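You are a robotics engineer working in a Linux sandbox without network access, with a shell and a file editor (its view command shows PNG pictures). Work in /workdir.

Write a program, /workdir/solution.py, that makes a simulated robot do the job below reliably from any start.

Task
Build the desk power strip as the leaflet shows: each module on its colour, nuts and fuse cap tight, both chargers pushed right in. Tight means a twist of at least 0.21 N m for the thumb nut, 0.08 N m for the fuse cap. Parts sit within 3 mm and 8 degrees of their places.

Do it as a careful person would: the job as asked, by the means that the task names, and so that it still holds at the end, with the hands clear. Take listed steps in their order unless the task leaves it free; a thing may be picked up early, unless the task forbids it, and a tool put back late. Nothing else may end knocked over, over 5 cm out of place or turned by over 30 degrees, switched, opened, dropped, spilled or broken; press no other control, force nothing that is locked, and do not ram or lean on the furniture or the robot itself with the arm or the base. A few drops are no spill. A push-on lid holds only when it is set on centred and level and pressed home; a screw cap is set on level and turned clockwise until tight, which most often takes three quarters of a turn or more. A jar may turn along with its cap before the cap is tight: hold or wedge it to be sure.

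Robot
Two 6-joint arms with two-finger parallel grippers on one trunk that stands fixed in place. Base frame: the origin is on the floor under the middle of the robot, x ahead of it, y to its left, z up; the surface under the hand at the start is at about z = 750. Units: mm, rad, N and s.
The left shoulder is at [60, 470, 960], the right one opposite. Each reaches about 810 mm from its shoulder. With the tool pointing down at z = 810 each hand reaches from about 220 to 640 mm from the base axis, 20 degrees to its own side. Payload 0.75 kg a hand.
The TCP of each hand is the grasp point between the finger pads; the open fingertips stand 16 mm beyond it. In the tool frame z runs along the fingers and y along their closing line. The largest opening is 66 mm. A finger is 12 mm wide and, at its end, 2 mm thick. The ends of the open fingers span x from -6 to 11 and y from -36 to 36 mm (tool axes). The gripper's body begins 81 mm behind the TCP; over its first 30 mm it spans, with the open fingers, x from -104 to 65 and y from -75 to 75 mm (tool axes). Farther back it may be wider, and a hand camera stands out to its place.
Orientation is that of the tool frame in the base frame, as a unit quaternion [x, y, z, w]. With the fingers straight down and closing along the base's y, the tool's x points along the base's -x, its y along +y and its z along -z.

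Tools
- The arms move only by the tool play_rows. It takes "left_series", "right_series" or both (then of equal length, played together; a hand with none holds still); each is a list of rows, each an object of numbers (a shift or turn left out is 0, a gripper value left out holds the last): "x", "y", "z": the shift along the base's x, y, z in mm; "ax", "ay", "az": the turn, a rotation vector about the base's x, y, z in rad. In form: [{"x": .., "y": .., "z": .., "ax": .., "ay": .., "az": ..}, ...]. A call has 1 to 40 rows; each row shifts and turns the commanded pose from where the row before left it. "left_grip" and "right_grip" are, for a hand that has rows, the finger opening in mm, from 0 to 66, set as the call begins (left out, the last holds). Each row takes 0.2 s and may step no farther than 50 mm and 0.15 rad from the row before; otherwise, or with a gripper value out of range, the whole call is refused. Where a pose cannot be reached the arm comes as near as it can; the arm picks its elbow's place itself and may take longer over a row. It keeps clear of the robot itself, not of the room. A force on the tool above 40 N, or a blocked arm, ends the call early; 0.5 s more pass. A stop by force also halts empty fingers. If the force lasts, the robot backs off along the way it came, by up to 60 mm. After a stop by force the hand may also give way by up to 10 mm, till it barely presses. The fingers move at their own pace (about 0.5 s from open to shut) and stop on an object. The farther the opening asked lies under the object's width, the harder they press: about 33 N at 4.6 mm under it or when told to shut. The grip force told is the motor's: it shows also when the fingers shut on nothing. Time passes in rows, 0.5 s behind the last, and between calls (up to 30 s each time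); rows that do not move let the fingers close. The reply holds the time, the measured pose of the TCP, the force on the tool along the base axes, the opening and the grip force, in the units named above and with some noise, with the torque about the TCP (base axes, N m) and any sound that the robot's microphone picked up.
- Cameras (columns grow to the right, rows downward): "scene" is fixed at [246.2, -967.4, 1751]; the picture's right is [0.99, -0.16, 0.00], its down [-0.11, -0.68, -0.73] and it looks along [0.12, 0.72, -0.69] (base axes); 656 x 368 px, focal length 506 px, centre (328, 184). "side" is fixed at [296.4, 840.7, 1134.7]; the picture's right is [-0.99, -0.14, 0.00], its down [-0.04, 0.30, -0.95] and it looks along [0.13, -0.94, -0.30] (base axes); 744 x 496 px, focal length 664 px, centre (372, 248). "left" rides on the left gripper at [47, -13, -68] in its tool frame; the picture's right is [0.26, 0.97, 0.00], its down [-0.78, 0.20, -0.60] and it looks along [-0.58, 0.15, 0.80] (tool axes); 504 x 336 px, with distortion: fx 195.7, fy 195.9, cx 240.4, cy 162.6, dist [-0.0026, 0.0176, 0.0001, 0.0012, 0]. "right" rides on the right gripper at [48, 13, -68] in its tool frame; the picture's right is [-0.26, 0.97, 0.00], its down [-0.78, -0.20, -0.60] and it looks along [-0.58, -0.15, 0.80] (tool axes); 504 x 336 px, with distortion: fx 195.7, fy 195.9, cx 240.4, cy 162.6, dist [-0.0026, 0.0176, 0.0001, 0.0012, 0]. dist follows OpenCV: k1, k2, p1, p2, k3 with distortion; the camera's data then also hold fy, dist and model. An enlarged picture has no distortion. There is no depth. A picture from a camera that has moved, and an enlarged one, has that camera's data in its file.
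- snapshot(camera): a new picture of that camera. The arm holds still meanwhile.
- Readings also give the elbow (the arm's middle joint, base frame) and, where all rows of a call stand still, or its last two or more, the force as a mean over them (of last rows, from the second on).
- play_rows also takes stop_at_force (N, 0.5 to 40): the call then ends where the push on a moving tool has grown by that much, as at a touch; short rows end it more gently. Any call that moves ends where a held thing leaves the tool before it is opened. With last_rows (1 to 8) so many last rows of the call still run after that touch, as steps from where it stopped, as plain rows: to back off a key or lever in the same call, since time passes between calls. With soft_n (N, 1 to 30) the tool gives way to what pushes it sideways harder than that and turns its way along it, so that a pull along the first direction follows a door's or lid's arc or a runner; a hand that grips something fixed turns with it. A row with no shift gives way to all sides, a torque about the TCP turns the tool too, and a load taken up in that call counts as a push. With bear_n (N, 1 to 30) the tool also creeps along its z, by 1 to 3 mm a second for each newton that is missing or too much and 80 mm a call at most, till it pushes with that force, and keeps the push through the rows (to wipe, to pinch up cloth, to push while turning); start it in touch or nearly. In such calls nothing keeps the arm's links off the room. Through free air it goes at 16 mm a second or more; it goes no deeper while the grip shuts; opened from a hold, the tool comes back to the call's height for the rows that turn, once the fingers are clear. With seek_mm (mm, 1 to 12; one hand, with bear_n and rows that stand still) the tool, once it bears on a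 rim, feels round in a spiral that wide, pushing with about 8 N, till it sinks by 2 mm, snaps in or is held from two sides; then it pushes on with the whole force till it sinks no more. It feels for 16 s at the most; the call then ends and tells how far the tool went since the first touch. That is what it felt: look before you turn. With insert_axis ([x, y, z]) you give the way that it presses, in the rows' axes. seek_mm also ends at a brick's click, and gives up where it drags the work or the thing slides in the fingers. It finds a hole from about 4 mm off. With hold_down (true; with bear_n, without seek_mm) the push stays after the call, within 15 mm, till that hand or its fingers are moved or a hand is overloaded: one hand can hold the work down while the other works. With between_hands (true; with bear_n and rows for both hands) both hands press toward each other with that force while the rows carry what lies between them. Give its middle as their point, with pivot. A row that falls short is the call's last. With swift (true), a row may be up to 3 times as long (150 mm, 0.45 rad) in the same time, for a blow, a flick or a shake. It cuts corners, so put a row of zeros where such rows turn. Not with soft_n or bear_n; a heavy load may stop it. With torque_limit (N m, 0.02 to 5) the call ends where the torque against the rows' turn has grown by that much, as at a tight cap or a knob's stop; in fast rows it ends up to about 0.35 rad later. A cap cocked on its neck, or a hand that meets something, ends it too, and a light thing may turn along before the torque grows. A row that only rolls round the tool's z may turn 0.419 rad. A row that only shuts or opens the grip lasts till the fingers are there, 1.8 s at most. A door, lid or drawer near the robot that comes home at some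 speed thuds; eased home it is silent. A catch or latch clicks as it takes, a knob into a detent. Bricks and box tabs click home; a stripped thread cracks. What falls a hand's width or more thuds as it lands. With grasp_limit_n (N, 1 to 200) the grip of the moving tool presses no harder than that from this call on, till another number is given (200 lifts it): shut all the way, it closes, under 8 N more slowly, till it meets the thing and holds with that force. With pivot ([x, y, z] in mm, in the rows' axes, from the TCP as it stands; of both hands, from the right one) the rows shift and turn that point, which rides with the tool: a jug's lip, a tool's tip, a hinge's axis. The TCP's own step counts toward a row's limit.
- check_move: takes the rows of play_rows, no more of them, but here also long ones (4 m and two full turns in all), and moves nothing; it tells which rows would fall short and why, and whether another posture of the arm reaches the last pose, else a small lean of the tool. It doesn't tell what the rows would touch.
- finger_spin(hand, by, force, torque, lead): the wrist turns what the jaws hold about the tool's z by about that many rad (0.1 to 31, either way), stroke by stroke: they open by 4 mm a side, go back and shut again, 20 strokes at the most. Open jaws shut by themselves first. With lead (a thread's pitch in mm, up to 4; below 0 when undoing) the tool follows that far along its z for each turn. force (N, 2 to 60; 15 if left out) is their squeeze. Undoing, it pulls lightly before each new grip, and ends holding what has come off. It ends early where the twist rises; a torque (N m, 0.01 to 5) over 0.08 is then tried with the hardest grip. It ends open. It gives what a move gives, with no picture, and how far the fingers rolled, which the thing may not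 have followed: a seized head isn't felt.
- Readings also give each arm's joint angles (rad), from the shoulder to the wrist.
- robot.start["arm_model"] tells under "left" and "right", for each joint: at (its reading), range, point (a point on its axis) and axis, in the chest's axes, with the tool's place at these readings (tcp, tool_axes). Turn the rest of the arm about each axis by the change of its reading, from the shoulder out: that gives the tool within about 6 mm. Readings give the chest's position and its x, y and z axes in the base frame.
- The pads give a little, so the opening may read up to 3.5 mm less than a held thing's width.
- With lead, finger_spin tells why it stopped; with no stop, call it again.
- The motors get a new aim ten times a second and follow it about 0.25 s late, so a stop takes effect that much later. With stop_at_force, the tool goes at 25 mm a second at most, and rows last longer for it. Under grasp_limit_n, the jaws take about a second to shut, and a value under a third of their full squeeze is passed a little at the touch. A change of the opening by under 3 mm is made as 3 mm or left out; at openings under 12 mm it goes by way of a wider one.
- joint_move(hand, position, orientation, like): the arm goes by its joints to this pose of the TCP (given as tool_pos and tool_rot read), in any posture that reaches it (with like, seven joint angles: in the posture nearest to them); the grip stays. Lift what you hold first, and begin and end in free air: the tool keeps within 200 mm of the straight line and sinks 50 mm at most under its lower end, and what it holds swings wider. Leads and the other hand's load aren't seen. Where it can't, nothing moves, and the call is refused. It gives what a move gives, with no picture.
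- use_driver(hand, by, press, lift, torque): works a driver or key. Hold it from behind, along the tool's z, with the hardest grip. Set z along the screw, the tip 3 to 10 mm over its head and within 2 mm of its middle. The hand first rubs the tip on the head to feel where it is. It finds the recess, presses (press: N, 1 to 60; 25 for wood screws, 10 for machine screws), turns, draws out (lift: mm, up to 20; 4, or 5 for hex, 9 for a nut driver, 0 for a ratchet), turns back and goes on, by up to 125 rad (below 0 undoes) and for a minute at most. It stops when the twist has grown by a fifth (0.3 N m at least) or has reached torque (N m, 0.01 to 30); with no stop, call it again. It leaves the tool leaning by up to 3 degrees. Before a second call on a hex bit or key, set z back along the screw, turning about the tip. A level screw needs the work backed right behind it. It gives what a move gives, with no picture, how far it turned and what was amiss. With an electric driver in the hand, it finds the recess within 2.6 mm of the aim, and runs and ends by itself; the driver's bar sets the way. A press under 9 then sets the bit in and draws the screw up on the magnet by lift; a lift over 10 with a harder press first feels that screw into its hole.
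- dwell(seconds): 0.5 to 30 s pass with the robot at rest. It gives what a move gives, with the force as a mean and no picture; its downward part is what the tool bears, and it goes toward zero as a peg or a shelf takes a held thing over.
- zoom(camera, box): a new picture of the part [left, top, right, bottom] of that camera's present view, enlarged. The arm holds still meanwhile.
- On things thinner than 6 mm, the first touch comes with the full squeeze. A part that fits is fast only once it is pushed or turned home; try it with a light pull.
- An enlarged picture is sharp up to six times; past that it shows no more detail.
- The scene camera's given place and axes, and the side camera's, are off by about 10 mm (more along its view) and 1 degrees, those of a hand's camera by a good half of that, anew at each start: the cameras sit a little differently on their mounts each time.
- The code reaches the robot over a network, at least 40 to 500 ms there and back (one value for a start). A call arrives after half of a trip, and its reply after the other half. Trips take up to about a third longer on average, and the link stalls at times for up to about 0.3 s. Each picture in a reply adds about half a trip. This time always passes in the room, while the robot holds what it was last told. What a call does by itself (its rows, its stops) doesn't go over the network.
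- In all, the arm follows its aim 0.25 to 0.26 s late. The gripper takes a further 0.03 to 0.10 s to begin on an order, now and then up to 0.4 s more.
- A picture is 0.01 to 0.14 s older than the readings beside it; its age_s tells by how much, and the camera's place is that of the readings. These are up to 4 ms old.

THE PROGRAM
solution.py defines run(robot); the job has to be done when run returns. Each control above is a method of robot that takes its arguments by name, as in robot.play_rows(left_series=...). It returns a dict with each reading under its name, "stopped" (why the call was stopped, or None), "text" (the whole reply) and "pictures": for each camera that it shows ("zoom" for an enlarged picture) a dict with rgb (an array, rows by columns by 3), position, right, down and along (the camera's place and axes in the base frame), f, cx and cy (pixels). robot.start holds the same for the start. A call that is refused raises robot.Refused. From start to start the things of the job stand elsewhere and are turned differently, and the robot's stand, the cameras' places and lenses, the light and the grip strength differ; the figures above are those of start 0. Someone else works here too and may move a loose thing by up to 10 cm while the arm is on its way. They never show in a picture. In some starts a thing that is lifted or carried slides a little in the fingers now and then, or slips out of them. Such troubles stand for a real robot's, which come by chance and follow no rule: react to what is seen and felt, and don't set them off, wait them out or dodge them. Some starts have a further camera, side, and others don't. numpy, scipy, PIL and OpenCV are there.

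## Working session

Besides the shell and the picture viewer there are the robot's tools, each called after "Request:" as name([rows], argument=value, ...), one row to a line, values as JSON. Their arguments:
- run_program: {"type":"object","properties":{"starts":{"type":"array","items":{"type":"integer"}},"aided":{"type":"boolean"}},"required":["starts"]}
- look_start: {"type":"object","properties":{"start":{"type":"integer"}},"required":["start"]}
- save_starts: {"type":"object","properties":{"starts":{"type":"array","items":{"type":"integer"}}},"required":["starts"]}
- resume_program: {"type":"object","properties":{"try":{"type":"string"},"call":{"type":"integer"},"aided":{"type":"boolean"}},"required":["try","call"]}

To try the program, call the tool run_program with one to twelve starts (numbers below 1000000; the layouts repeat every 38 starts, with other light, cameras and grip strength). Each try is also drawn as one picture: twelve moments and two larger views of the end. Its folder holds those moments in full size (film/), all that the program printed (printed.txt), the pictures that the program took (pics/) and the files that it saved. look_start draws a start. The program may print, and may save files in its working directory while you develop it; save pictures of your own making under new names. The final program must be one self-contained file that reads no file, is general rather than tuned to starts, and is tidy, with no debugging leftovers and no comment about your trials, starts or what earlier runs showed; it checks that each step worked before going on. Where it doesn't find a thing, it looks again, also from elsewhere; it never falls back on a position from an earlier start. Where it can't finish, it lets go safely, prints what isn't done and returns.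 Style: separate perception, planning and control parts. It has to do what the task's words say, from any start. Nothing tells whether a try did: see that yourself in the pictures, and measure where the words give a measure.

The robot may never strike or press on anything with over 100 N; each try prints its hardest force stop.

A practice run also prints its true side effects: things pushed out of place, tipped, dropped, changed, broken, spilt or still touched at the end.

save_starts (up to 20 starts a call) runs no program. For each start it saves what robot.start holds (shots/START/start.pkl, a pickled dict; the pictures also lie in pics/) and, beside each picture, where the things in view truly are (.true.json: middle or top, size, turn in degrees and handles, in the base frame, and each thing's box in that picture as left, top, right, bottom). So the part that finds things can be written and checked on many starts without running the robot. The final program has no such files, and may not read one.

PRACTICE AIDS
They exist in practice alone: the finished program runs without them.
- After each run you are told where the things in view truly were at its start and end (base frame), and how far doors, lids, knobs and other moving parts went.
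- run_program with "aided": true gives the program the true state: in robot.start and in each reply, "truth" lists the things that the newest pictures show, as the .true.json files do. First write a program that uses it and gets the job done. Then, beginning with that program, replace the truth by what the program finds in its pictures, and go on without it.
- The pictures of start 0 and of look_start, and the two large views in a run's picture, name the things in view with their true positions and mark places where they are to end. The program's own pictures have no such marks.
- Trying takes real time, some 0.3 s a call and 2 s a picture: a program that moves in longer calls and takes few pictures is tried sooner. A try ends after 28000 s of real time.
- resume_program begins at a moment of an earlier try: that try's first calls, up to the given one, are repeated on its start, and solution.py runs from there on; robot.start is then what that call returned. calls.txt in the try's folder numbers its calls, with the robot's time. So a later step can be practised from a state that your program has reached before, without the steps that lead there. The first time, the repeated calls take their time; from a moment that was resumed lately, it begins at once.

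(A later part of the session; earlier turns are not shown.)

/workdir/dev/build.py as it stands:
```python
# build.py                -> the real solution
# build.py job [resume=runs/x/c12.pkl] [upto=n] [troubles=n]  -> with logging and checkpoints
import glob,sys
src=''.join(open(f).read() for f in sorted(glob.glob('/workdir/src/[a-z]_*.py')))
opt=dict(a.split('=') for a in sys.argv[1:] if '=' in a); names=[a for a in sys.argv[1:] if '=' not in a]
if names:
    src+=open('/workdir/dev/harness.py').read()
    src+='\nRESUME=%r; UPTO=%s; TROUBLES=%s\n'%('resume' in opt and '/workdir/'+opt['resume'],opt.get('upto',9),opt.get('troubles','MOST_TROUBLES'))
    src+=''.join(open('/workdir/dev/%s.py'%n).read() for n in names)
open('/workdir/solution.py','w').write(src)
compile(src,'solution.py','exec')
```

```bash
cd /workdir; ls; wc -l src/*.py dev/job.py dev/build.py
```

```text
dev
dev.txt
pics
runs
shots
solution.py
src
start0
   120 src/a_geom.py
   153 src/b_shape.py
    83 src/c_arm.py
   234 src/d_kit.py
   244 src/e_vision.py
   166 src/f_rig.py
   233 src/g_find.py
    88 src/h_world.py
   194 src/i_plan.py
    82 src/j_stance.py
   172 src/k_hand.py
   103 src/m_cell.py
    53 src/n_survey.py
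   206 src/o_look.py
   100 src/p_handle.py
   225 src/q_fit.py
   106 src/z_run.py
    83 dev/job.py
    11 dev/build.py
  2656 total
```

```bash
cd /workdir; cat src/a_geom.py src/b_shape.py src/c_arm.py src/d_kit.py
```

```text
import collections
import copy
import functools
import itertools
import math

import cv2
import numpy as np
from scipy.optimize import linear_sum_assignment
from scipy.sparse.csgraph import dijkstra
from scipy.spatial import ConvexHull
from scipy.spatial.transform import Rotation

cv2.setNumThreads(1)

# ======================================================================================
# Geometry. Lengths are in mm, angles in rad, poses are 4 x 4 matrices.
# ======================================================================================

EX, EY, EZ = np.eye(3)
DEG = math.pi / 180


def unit(v):
    v = np.asarray(v, float)
    return v / np.maximum(np.linalg.norm(v, axis=-1, keepdims=True), 1e-12)


def norm(v):
    return float(np.linalg.norm(v))


def cross(a, b):
    return a[..., [1, 2, 0]] * b[..., [2, 0, 1]] - a[..., [2, 0, 1]] * b[..., [1, 2, 0]]


def wrap(angle):
    return (angle + math.pi) % (2 * math.pi) - math.pi


def rot(vector):
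    return cv2.Rodrigues(np.array(vector, float))[0]


def about_y(angle):
    c, s = math.cos(angle), math.sin(angle)
    return np.array([[c, 0, s], [0, 1, 0], [-s, 0, c]])


def about_z(angle):
    c, s = math.cos(angle), math.sin(angle)
    return np.array([[c, -s, 0], [s, c, 0], [0, 0, 1]])


def rotvec(matrix):
    return Rotation.from_matrix(matrix[:3, :3]).as_rotvec()


def angle_between(a, b):
    return math.acos(np.clip(unit(a) @ unit(b), -1, 1))


def turn_onto(a, b):
    """The smallest rotation that takes the direction a to the direction b."""
    return rot(unit(np.cross(a, b)) * angle_between(a, b))


def pose(position=(0, 0, 0), rotation=None):
    out = np.eye(4)
    out[:3, 3] = position
    if rotation is not None:
        out[:3, :3] = rotation
    return out


def turn(vector):
    return pose(rotation=rot(vector))


def flat_pose(x, y, z, yaw):
    return pose((x, y, z), rot(EZ * yaw))


def inverse(T):
    return pose(-T[:3, :3].T @ T[:3, 3], T[:3, :3].T)


def apply(T, points):
    return np.asarray(points, float) @ T[:3, :3].T + T[:3, 3]


def shifted(T, by):
    return pose(T[:3, 3] + by, T[:3, :3])


def nudged(T, step):
    """T shifted by step[:3] and turned about its own origin by step[3:], in the outer axes."""
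    return pose(T[:3, 3] + step[:3], rot(step[3:]) @ T[:3, :3])


def difference(goal, T):
    """The step that nudges T onto goal."""
    return np.r_[goal[:3, 3] - T[:3, 3], rotvec(goal[:3, :3] @ T[:3, :3].T)]


def around(point, radius):
    """Six points that span a ball."""
    return point + radius * np.vstack([np.eye(3), -np.eye(3)])


def direction(heading, elevation):
    return about_z(heading) @ about_y(-elevation) @ EX


def yaw_of(T):
    return math.atan2(T[1, 0], T[0, 0])


def tilt_of(T):
    return angle_between(T[:3, 2], EZ)


# ======================================================================================
# Shapes: the convex solids that a thing is made of, and the edges that a camera sees.
# ======================================================================================

class Shape:
    """Solids (as planes and as points on their skin) and edges (as weighted points)."""

    def __init__(self, spacing=1.5, grain=4.0):
        self.spacing, self.grain = spacing, grain
        self.rows = np.zeros((0, 14))
        self.outlines = []
        self.planes, self.firsts = np.zeros((0, 4)), []
        self.skin, self.normals = np.zeros((0, 3)), np.zeros((0, 3))
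        self.centre, self.half, self.radius = np.zeros(3), np.zeros(3), 0.0

    def solid(self, corners):
        """The convex hull of the corners."""
        hull = ConvexHull(corners)
        _, distinct = np.unique(hull.equations.round(5) + 0.0, axis=0, return_index=True)
        self.firsts.append(len(self.planes))
        self.planes = np.vstack([self.planes, hull.equations[distinct]])
        points, normals = [], []
        for triangle, plane in zip(hull.points[hull.simplices], hull.equations):
            count = math.ceil(np.linalg.norm(triangle - triangle[[1, 2, 0]], axis=1).max() / self.grain)
            i, j = np.triu_indices(count + 1)
            points.append(np.c_[i, j - i, count - j] @ triangle / count)
            normals.append(np.tile(plane[:3], (len(i), 1)))
        points, normals = np.vstack(points), np.vstack(normals)
        _, kept = np.unique(np.floor(points / self.grain), axis=0, return_index=True)
        self.skin = np.vstack([self.skin, points[kept], hull.points[hull.vertices]])
        self.normals = np.vstack([self.normals, normals[kept], np.zeros((len(hull.vertices), 3))])
        self._bound()

    def _bound(self):
        self.centre = (self.skin.min(0) + self.skin.max(0)) / 2
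        self.half = self.skin.max(0) - self.centre
        self.radius = np.linalg.norm(self.skin - self.centre, axis=1).max()

    def join(self, other, at):
        """Takes in another shape, shifted to this place."""
        self.rows = np.vstack([self.rows, other.rows + np.r_[at, np.zeros(11)]])
        self.outlines += [(x + at[0], y + at[1], radius, low + at[2], high + at[2], weight)
                          for x, y, radius, low, high, weight in other.outlines]
        self.firsts += [len(self.planes) + first for first in other.firsts]
        self.planes = np.vstack([self.planes, other.planes - np.outer(other.planes[:, :3] @ at, (0, 0, 0, 1))])
        self.skin, self.normals = np.vstack([self.skin, other.skin + at]), np.vstack([self.normals, other.normals])
        self._bound()

    def box(self, centre, size, rounding=0.0):
        signs = np.array(list(itertools.product((-1, 1), repeat=3)))
        half = np.array(size, float) / 2
        self.solid(np.vstack([centre + signs * (half - rounding * (1 - axis)) for axis in np.eye(3)]))

    def prism(self, x, y, radius, low, high):
        a = np.arange(16) * math.pi / 8
        rim = np.c_[x + radius * np.cos(a), y + radius * np.sin(a)]
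        self.solid(np.vstack([np.c_[rim, np.full(16, z)] for z in (low, high)]))

    def _add_edge(self, points, tangents, weight, rounding=0.0, faces=(0, 0, 0, 0, 0, 0)):
        rows = np.zeros((len(points), 14))
        rows[:, :3], rows[:, 3:6], rows[:, 8:] = points, tangents, faces
        rows[:, 6], rows[:, 7] = weight, rounding
        if weight:
            self.rows = np.vstack([self.rows, rows])

    def line(self, a, b, weight=1.0, rounding=0.0, faces=(0, 0, 0, 0, 0, 0)):
        a, b = np.array(a, float), np.array(b, float)
        count = max(2, int(norm(b - a) / self.spacing))
        share = (np.arange(count) + 1.0) / (count + 1)
        self._add_edge(a + share[:, None] * (b - a), unit(b - a), weight, rounding, faces)

    def rectangle(self, centre, size, weight=1.0):
        """A rectangle; one of its three sizes is zero."""
        u, v = [row for row in np.diag(size) / 2 if row.any()]
        corners = [centre + i * u + j * v for i, j in ((-1, -1), (1, -1), (1, 1), (-1, 1))]
        for k in range(4):
            self.line(corners[k - 1], corners[k], weight)

    def ring(self, centre, radius, weight=1.0):
        count = max(16, int(2 * math.pi * radius / self.spacing))
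        a = np.arange(count) * 2 * math.pi / count
        cos, sin = np.cos(a), np.sin(a)
        self._add_edge(centre + radius * np.c_[cos, sin, 0 * a], np.c_[-sin, cos, 0 * a], weight)

    def frame(self, centre, size, rounding=0.0, top=1.0, sides=1.0, bottom=1.0):
        """The twelve edges of a box, weighted by where they lie."""
        half = np.array(size, float) / 2 - rounding
        for axis, s, t in itertools.product(range(3), (-1, 1), (-1, 1)):
            along = np.eye(3)[axis]
            n1, n2 = s * np.eye(3)[axis - 1], t * np.eye(3)[axis - 2]
            middle = centre + (n1 + n2) * half
            weight = sides if axis == 2 else top if (n1 + n2)[2] > 0 else bottom
            self.line(middle - along * half, middle + along * half, weight, rounding, np.r_[n1, n2])

    def block(self, centre, size, rounding=0.0, **weights):
        self.box(centre, size, rounding)
        self.frame(centre, size, rounding, **weights)

    def tube(self, x, y, radius, low, high, top=1.0, sides=1.0, bottom=1.0):
        """An upright cylinder with its two rims and its outline."""
        self.prism(x, y, radius, low, high)
        self.ring((x, y, high), radius, top)
        self.ring((x, y, low), radius, bottom)
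        self.outlines.append((x, y, radius, low, high, sides))

    def edges(self, eye):
        """Points, tangents and weights of the edges as they appear from eye (shape's frame)."""
        rows = self.rows
        points, tangents, weights = rows[:, :3].copy(), rows[:, 3:6], rows[:, 6].copy()
        soft = rows[:, 7] > 0
        if soft.any():
            sight, n1, n2 = eye - points[soft], rows[soft, 8:11], rows[soft, 11:14]
            outline = ((sight * n1).sum(1) > 0) != ((sight * n2).sum(1) > 0)
            out = unit(cross(tangents[soft], sight))
            out *= np.sign((out * (n1 + n2)).sum(1))[:, None]
            points[soft] += np.where(outline[:, None], out, unit(n1 + n2)) * rows[soft, 7:8]
            weights[soft] *= np.where(outline, 1.0, 0.3 / (1 + rows[soft, 7]))
        for x, y, radius, low, high, weight in self.outlines:
            away = eye[:2] - (x, y)
            spread = math.acos(min(1.0, radius / max(norm(away), 1e-6)))
            count = max(2, int((high - low) / self.spacing))
            z = low + (high - low) * (np.arange(count) + 1.0) / (count + 1)
            for a in math.atan2(away[1], away[0]) + np.array([-spread, spread]):
                line = np.c_[0 * z + x + radius * math.cos(a), 0 * z + y + radius * math.sin(a), z]
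                points = np.vstack([points, line])
                tangents = np.vstack([tangents, np.tile(EZ, (count, 1))])
                weights = np.r_[weights, np.full(count, weight if spread > 0.2 else 0.0)]
        return points, tangents, weights

    def gap(self, points, enough):
        """How near the points come to the solids (below zero inside of one), up to enough."""
        points = points[(np.abs(points - self.centre) < self.half + enough).all(1)]
        if not len(points):
            return enough
        heights = points @ self.planes[:, :3].T + self.planes[:, 3]
        return min(enough, np.maximum.reduceat(heights, self.firsts, axis=1).min())

    def hides(self, points, eye, grow):
        """Which of the points are hidden from eye by the solids, each grown by so much."""
        hidden = np.zeros(len(points), bool)
        rays = eye - points
        share = np.clip(((self.centre - points) * rays).sum(1) / (rays * rays).sum(1), 0, 1)
        near = np.linalg.norm(points + share[:, None] * rays - self.centre, axis=1) < self.radius + grow + 1
        if near.any():
            height = points[near] @ self.planes[:, :3].T + (self.planes[:, 3] - grow)
            rise = rays[near] @ self.planes[:, :3].T
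            crossing = -height / np.where(np.abs(rise) < 1e-9, 1e-9, rise)
            enter = np.maximum.reduceat(np.where(rise <= -1e-9, crossing, 0), self.firsts, axis=1)
            leave = np.minimum.reduceat(np.where(rise > -1e-9, crossing, 1), self.firsts, axis=1)
            hidden[near] = (np.maximum(enter, 0) < np.minimum(leave, 1)).any(1)
        return hidden


# ======================================================================================
# The arms' kinematics.
# ======================================================================================

SIDES = ("left", "right")
SHOULDER = {"left": np.array([60.0, 470.0, 960.0]), "right": np.array([60.0, -470.0, 960.0])}
OTHER = {"left": "right", "right": "left"}
OUTWARD = {"left": 1, "right": -1}
JOINT_LOW = np.array([-3.054, -1.815, 0.2, -3.054, -1.83, -3.054])
JOINT_HIGH = np.array([3.054, 1.222, 3.107, 3.054, 2.2, 3.054])
EASY_LOW = np.array([-2.9, -1.65, 0.4, -2.0, 0.25, -2.88])
EASY_HIGH = np.array([2.9, 1.18, 2.9, 2.0, 2.03, 2.88])
ELBOW = np.array([59.55, 0.0, 300.0])
FOREARM, HAND = 300.0, 199.7
UPPER_ARM, ELBOW_BEND = math.hypot(ELBOW[0], ELBOW[2]), math.atan2(ELBOW[0], ELBOW[2])
LEAST_STRETCH, MOST_STRETCH = 230.0, 593.0


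def chain(side, q):
    """The tool's pose at the joint angles q, a point on each joint's axis, and the axes."""
    waist = about_z(q[0])
    upper = waist @ about_y(q[1])
    fore = upper @ about_y(q[2]) @ about_z(q[3])
    hand = fore @ about_y(q[4]) @ about_z(q[5])
    elbow = SHOULDER[side] + upper @ ELBOW
    wrist = elbow + FOREARM * fore[:, 2]
    points = np.array([SHOULDER[side], SHOULDER[side], elbow, wrist, wrist, wrist])
    axes = np.array([EZ, waist[:, 1], waist[:, 1], fore[:, 2], fore[:, 1], hand[:, 2]])
    return pose(wrist + HAND * hand[:, 2], hand), points, axes


def forward(side, q):
    return chain(side, q)[0]


def jacobian(side, q, point):
    """How a point that rides with the tool shifts and turns with each joint."""
    _, points, axes = chain(side, q)
    return np.vstack([np.cross(axes, point - points).T, axes.T])


def weight_torques(side, q):
    """What the arm's own weight asks of each joint, in N m."""
    T, points, axes = chain(side, q)
    links = ((points[1:3].mean(0), 8.0, 2), (points[2:4].mean(0), 7.0, 3), (apply(T, -120 * EZ), 10.0, 6))
    return sum((np.arange(6) < borne_by) * cross(axes, centre - points)[:, 2] * weight / -1000
               for centre, weight, borne_by in links)


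def wrist_from_shoulder(side, T):
    return T[..., :3, 3] - HAND * T[..., :3, 2] - SHOULDER[side]


def joints_for(side, T):
    """The joint angles (elbow up, wrist bent down) that put the tool at T, or as near as can be."""
    x, y, z = np.moveaxis(wrist_from_shoulder(side, T), -1, 0)
    cosine = (x * x + y * y + z * z - UPPER_ARM ** 2 - FOREARM ** 2) / (2 * UPPER_ARM * FOREARM)
    bend, waist = np.arccos(np.clip(cosine, -1, 1)), np.arctan2(y, x)
    lift = np.arctan2(np.hypot(x, y), z) - np.arctan2(FOREARM * np.sin(bend), UPPER_ARM + FOREARM * np.cos(bend))
    cw, sw, cp, sp = np.cos(waist), np.sin(waist), np.cos(lift + bend), np.sin(lift + bend)
    forearm = np.stack([cw * cp, sw * cp, -sp, -sw, cw, 0 * cw, cw * sp, sw * sp, cp], -1)
    R = forearm.reshape(T.shape[:-2] + (3, 3)) @ T[..., :3, :3]
    return np.stack([waist, lift - ELBOW_BEND, bend + ELBOW_BEND, np.arctan2(R[..., 1, 2], R[..., 0, 2]),
                     np.arccos(np.clip(R[..., 2, 2], -1, 1)), np.arctan2(R[..., 2, 1], -R[..., 2, 0])], -1)


def strain(side, T, spare=0.0):
    """How awkward these poses of the tool are for an arm; infinite where it doesn't get there with ease."""
    q, far = joints_for(side, T), np.linalg.norm(wrist_from_shoulder(side, T), axis=-1)
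    easy = (((q > EASY_LOW) & (q < EASY_HIGH - spare / 300)).all(-1)
            & (far > LEAST_STRETCH) & (far < MOST_STRETCH - spare))
    cost = (0.25 * q[..., 3] ** 2 + np.maximum(0.6 - q[..., 4], 0) + 0.02 * q[..., 5] ** 2
            + (np.maximum(far - 550, 0) / 60) ** 2 + (np.maximum(q[..., 1] - 1.05, 0) / 0.2) ** 2)
    return np.where(easy, cost, np.inf)


def drawn_in(side, T, spare=10.0):
    """The pose, shifted level toward the shoulder as far as it takes to be within reach."""
    wrist = wrist_from_shoulder(side, T)
    most = math.sqrt(max((MOST_STRETCH - spare) ** 2 - wrist[2] ** 2, 1.0))
    return shifted(T, np.r_[wrist[:2], 0] * min(0.0, most / norm(wrist[:2]) - 1))


# ======================================================================================
# The kit and the robot as shapes. A part's frame has its origin under its middle.
# ======================================================================================

TABLE_Z, BOARD_Z = 750.0, 756.0
BOARD_SIZE = np.array([800.0, 340.0])
POCKETS = {"fuse module": [-140.0], "switch module": [-84.0], "socket module": [-28.0, 28.0],
           "charging module": [84.0], "network module": [140.0]}
POCKET_XS = sorted(x for xs in POCKETS.values() for x in xs)
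POCKET_FLOOR, HOUSING_TOP, STUD_X, STUD_TOP = 14.2, 34.0, 195.0, 64.0
MODULE_TOP, NECK_TOP, COVER_THICKNESS = 34.0, 48.0, 12.0
PIN_Y, PIN_LENGTH = 9.5, 14.0
ON_BOARD = {"housing": (0, 35, 0), "cover": (0, 130, 0)}
STANDS = {"charger": ((270, 95), (345, 95)), "fuse": ((270, 10),)}
IN_STAND = {"charger": 2.0, "fuse": 0.0}
COLOURS = {"fuse module": "yellow", "switch module": "red", "socket module": "white", "charging module": "green",
           "network module": "blue", "nut": "yellow", "cap": "black", "charger": "black"}
ROUND = ("nut", "fuse", "cap")

# How a part goes in: what it goes on or into, and the heights in the housing at which it
# begins to enter, at which the hand lets go of it, and at which it ends.
Fitting = collections.namedtuple("Fitting", "mate entry left rest")
FITTINGS = {**dict.fromkeys(POCKETS, Fitting(None, HOUSING_TOP, POCKET_FLOOR, POCKET_FLOOR)),
            "cover": Fitting("stud", STUD_TOP, 47.0, HOUSING_TOP),
            "nut": Fitting("stud", STUD_TOP, 54.7, HOUSING_TOP + COVER_THICKNESS),
            "fuse": Fitting("fuse module", POCKET_FLOOR + NECK_TOP, 48.0, 48.0),
            "cap": Fitting("fuse module", POCKET_FLOOR + NECK_TOP, 53.3, 49.0),
            "charger": Fitting("socket module", POCKET_FLOOR + MODULE_TOP, 34.2, 34.2)}

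# The rotations in which a part lies still, and those in which it is mostly found.
UPRIGHT, ON_SIDE, ON_EDGE, UPSIDE_DOWN = np.eye(3), rot(-90 * DEG * EY), rot(90 * DEG * EX), rot(math.pi * EY)
RESTS = {"nut": (UPRIGHT, UPSIDE_DOWN), "fuse": (ON_SIDE,), "cap": (UPRIGHT, ON_SIDE, UPSIDE_DOWN),
         "charger": (ON_SIDE, ON_EDGE, UPSIDE_DOWN), "cover": (UPRIGHT,),
         **{kind: (UPRIGHT, ON_SIDE, ON_EDGE, UPSIDE_DOWN) for kind in POCKETS}}
USUAL_RESTS = {kind: rests[:2 if kind in ("nut", "cap") else 1] for kind, rests in RESTS.items()}


def board_shape():
    """The board with the stands of the chargers and the fuse."""
    shape = Shape(6.0, 60.0)
    shape.block((0, 0, -3), (*BOARD_SIZE, 6), 1.0, top=2.0, sides=0, bottom=0.6)
    shape.spacing, shape.grain = 3.0, 8.0
    for x, y in STANDS["charger"]:
        shape.block((x, y, 8), (36, 44, 16), top=0.7, sides=0.7, bottom=0.4)
    shape.tube(*STANDS["fuse"][0], 9.7, 0, 10, bottom=0.5)
    return shape


def ladder(shape, opening, low, high):
    """The bars of a frame with six openings."""
    middle, height = (low + high) / 2, high - low
    for sign in (-1, 1):
        shape.box((0, sign * (29 + opening[1] / 2) / 2, middle), (430, 29 - opening[1] / 2, height))
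    ends = [-215] + [x + sign * opening[0] / 2 for x in POCKET_XS for sign in (-1, 1)] + [215]
    for a, b in zip(ends[::2], ends[1::2]):
        shape.box(((a + b) / 2, 0, middle), (b - a, 58, height))


def stud_shape():
    shape = Shape(1.5)
    shape.tube(0, 0, 4, HOUSING_TOP, STUD_TOP - 1, top=0, sides=0.5, bottom=0.15)
    shape.ring((0, 0, STUD_TOP), 3, 0.5)
    return shape


def housing_shape():
    shape = Shape(3.0, 8.0)
    ladder(shape, (43.4, 46), 2.5, HOUSING_TOP)
    shape.box((0, 0, POCKET_FLOOR / 2 + 1.25), (430, 58, POCKET_FLOOR - 2.5))
    shape.frame((0, 0, HOUSING_TOP / 2 + 1.25), (430, 58, HOUSING_TOP - 2.5), sides=0.3, bottom=0.3)
    for x in POCKET_XS:
        shape.rectangle(np.array((x, 0, POCKET_FLOOR + 0.1)), (24, 24, 0), 2.0)
        shape.rectangle(np.array((x, 0, POCKET_FLOOR + 0.1)), (43.3, 45.9, 0), 0.2)
        shape.rectangle(np.array((x, 0, HOUSING_TOP)), (45, 48.3, 0), 0.3)
        shape.rectangle(np.array((x, -29.2, 18)), (26.3, 0, 9), 1.5)
    for x in (-STUD_X, STUD_X):
        shape.join(stud_shape(), x * EX)
    return shape


def cover_shape():
    shape = Shape(3.0, 8.0)
    ladder(shape, (37.1, 41.2), 0, COVER_THICKNESS)
    shape.frame((0, 0, COVER_THICKNESS / 2), (430, 58, COVER_THICKNESS), sides=0.6, bottom=0.4)
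    for x in POCKET_XS:
        shape.rectangle(np.array((x, 0, COVER_THICKNESS)), (37.1, 41.2, 0))
    for x in (-STUD_X, STUD_X):
        shape.ring((x, 0, COVER_THICKNESS), 5, 1.5)
    return shape


def module_shape(kind):
    shape = Shape()
    shape.box((0, 0, 9.8), (42, 45, 19.6))
    shape.frame((0, 0, 10.8), (42, 45, 17.6), 0.5, bottom=0.5)
    shape.block((0, 0, 25), (35, 38, 18), 1.2, bottom=0)
    face = np.array((0, 0, MODULE_TOP + 0.1))
    if kind == "fuse module":
        shape.tube(0, 0, 8, MODULE_TOP, NECK_TOP - 0.6, top=0)
        shape.ring((0, 0, NECK_TOP), 7.4, 0.5)
        shape.ring((0, 0, NECK_TOP), 3.9)
    if kind == "switch module":
        shape.rectangle(face, (18, 28, 0))
        shape.block(face + 1.4 * EZ, (14, 24, 3), 0.5, sides=0, bottom=0)
    if kind == "socket module":
        shape.ring(face, 16.3, 0.3)
    for sign in (-1, 1):
        if kind == "socket module":
            shape.ring(face + sign * PIN_Y * EY, 2.4, 2.0)
        if kind == "charging module":
            shape.rectangle(face + sign * 9 * EY, (13.3, 6, 0))
        if kind == "network module":
            shape.rectangle(face + sign * 9.4 * EY, (14.7, 11.9, 0))
    return shape


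def nut_shape():
    shape = Shape(1.2)
    shape.tube(0, 0, 14, 6, 16.3, top=0, bottom=0.5)
    shape.tube(0, 0, 8.5, 0, 6, top=0, bottom=0.5)
    shape.ring((0, 0, 17), 13.3)
    shape.ring((0, 0, 17), 4.15, 1.5)
    shape.ring((0, 0, 0), 4.15)
    return shape


def fuse_shape():
    shape = Shape(0.8, 2.0)
    shape.tube(0, 0, 3.15, 0, 32, top=1.5, bottom=1.5)
    for z in (6, 26):
        shape.ring((0, 0, z), 3.15, 0.5)
    return shape


def cap_shape():
    shape = Shape(1.2)
    shape.tube(0, 0, 13, 0, 33, top=0.5)
    shape.prism(0, 0, 11.2, 33, 36)
    shape.ring((0, 0, 36), 11.2)
    shape.ring((0, 0, 0), 8.6)
    return shape


def charger_shape():
    shape = Shape(1.2)
    shape.block((0, 0, PIN_LENGTH + 20), (26, 36, 40), 4.0)
    shape.rectangle(np.array((0, 0, PIN_LENGTH + 40.1)), (4.2, 9.2, 0), 2.0)
    for y in (-PIN_Y, PIN_Y):
        shape.tube(0, y, 2, 1, PIN_LENGTH, top=0, bottom=0.5)
    return shape


def finger_shape(sign):
    """The finger on this side of the tool's y, as it stands when the jaws are shut."""
    slices = [[(x, sign * y, z) for x in xs for y in ys] for z, xs, ys in (
        (16, (-2, 8.7), (0, 1.3)), (-27, (-24, 19.5), (4.3, 25)), (-36, (-28.5, 28), (5.2, 27.5)),
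        (-46, (-32, 29.5), (6, 28)), (-56, (-27, 24), (7, 28)), (-81, (-26, 19), (7, 28)))]
    shape = Shape()
    shape.solid(np.vstack(slices[:2]))
    shape.grain = 9.0
    shape.solid(np.vstack(slices[1:5]))
    shape.solid(np.vstack(slices[4:]))
    return shape


def palm_shape(side):
    """The gripper's rail, body, camera and bracket, in the tool's frame."""
    shape = Shape(grain=14.0)
    shape.box((2.5, 0, -96), (66, 150, 30))
    shape.box((0, 0, -165), (66, 80, 110))
    shape.box((55, -13 if side == "left" else 13, -80), (24, 24, 24))
    shape.solid([(x, y, z) for y in (-25, 25) for x, z in ((-104, -112), (-90, -84), (-30, -115),
                                                         (-30, -145), (-62, -145))])
    return shape


def link_shape(length):
    shape = Shape(grain=25.0)
    shape.box((0, 0, length / 2), (64, 76, length + 60), 10.0)
    return shape


def kit_shape():
    """The board with the housing on it."""
    shape = board_shape()
    shape.join(housing_shape(), np.array(ON_BOARD["housing"], float))
    return shape


def trunk_shape():
    """The plate that the arms stand on, and its post."""
    shape = Shape(grain=400.0)
    shape.box((-30, 0, 805), (420, 1220, 60))
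    shape.prism(-200, 0, 45, 835, 1400)
    return shape


def foot_shape():
    """The base of an arm, about its shoulder."""
    shape = Shape(grain=400.0)
    shape.prism(0, 0, 80, -127, 30)
    return shape


SHAPES = {"board": board_shape(), "kit": kit_shape(), "housing": housing_shape(), "stud": stud_shape(),
          "cover": cover_shape(), "nut": nut_shape(), "fuse": fuse_shape(), "cap": cap_shape(),
          "charger": charger_shape(), **{kind: module_shape(kind) for kind in POCKETS}}
FINGERS = {sign: finger_shape(sign) for sign in (-1, 1)}
PALMS = {side: palm_shape(side) for side in SIDES}
LINK = link_shape(FOREARM)
TRUNK = (trunk_shape(), np.eye(4))
FEET = {side: (foot_shape(), pose(SHOULDER[side])) for side in SIDES}


def gripper_bodies(side, tool, opening):
    """The two fingers and the palm, each as a shape with its pose."""
    fingers = [(FINGERS[sign], shifted(tool, tool[:3, 1] * sign * opening / 2)) for sign in (-1, 1)]
    return fingers + [(PALMS[side], tool)]


def link_bodies(side, q):
    """The forearm and the upper arm."""
    _, points, axes = chain(side, q)
    bodies = []
    for a, b, across in ((points[2], points[3], axes[4]), (points[1], points[2], axes[1])):
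        along = unit(b - a)
        bodies.append((LINK, pose(a, np.c_[cross(across, along), across, along])))
    return bodies


def arm_bodies(side, q, opening):
    return gripper_bodies(side, forward(side, q), opening) + link_bodies(side, q)
```

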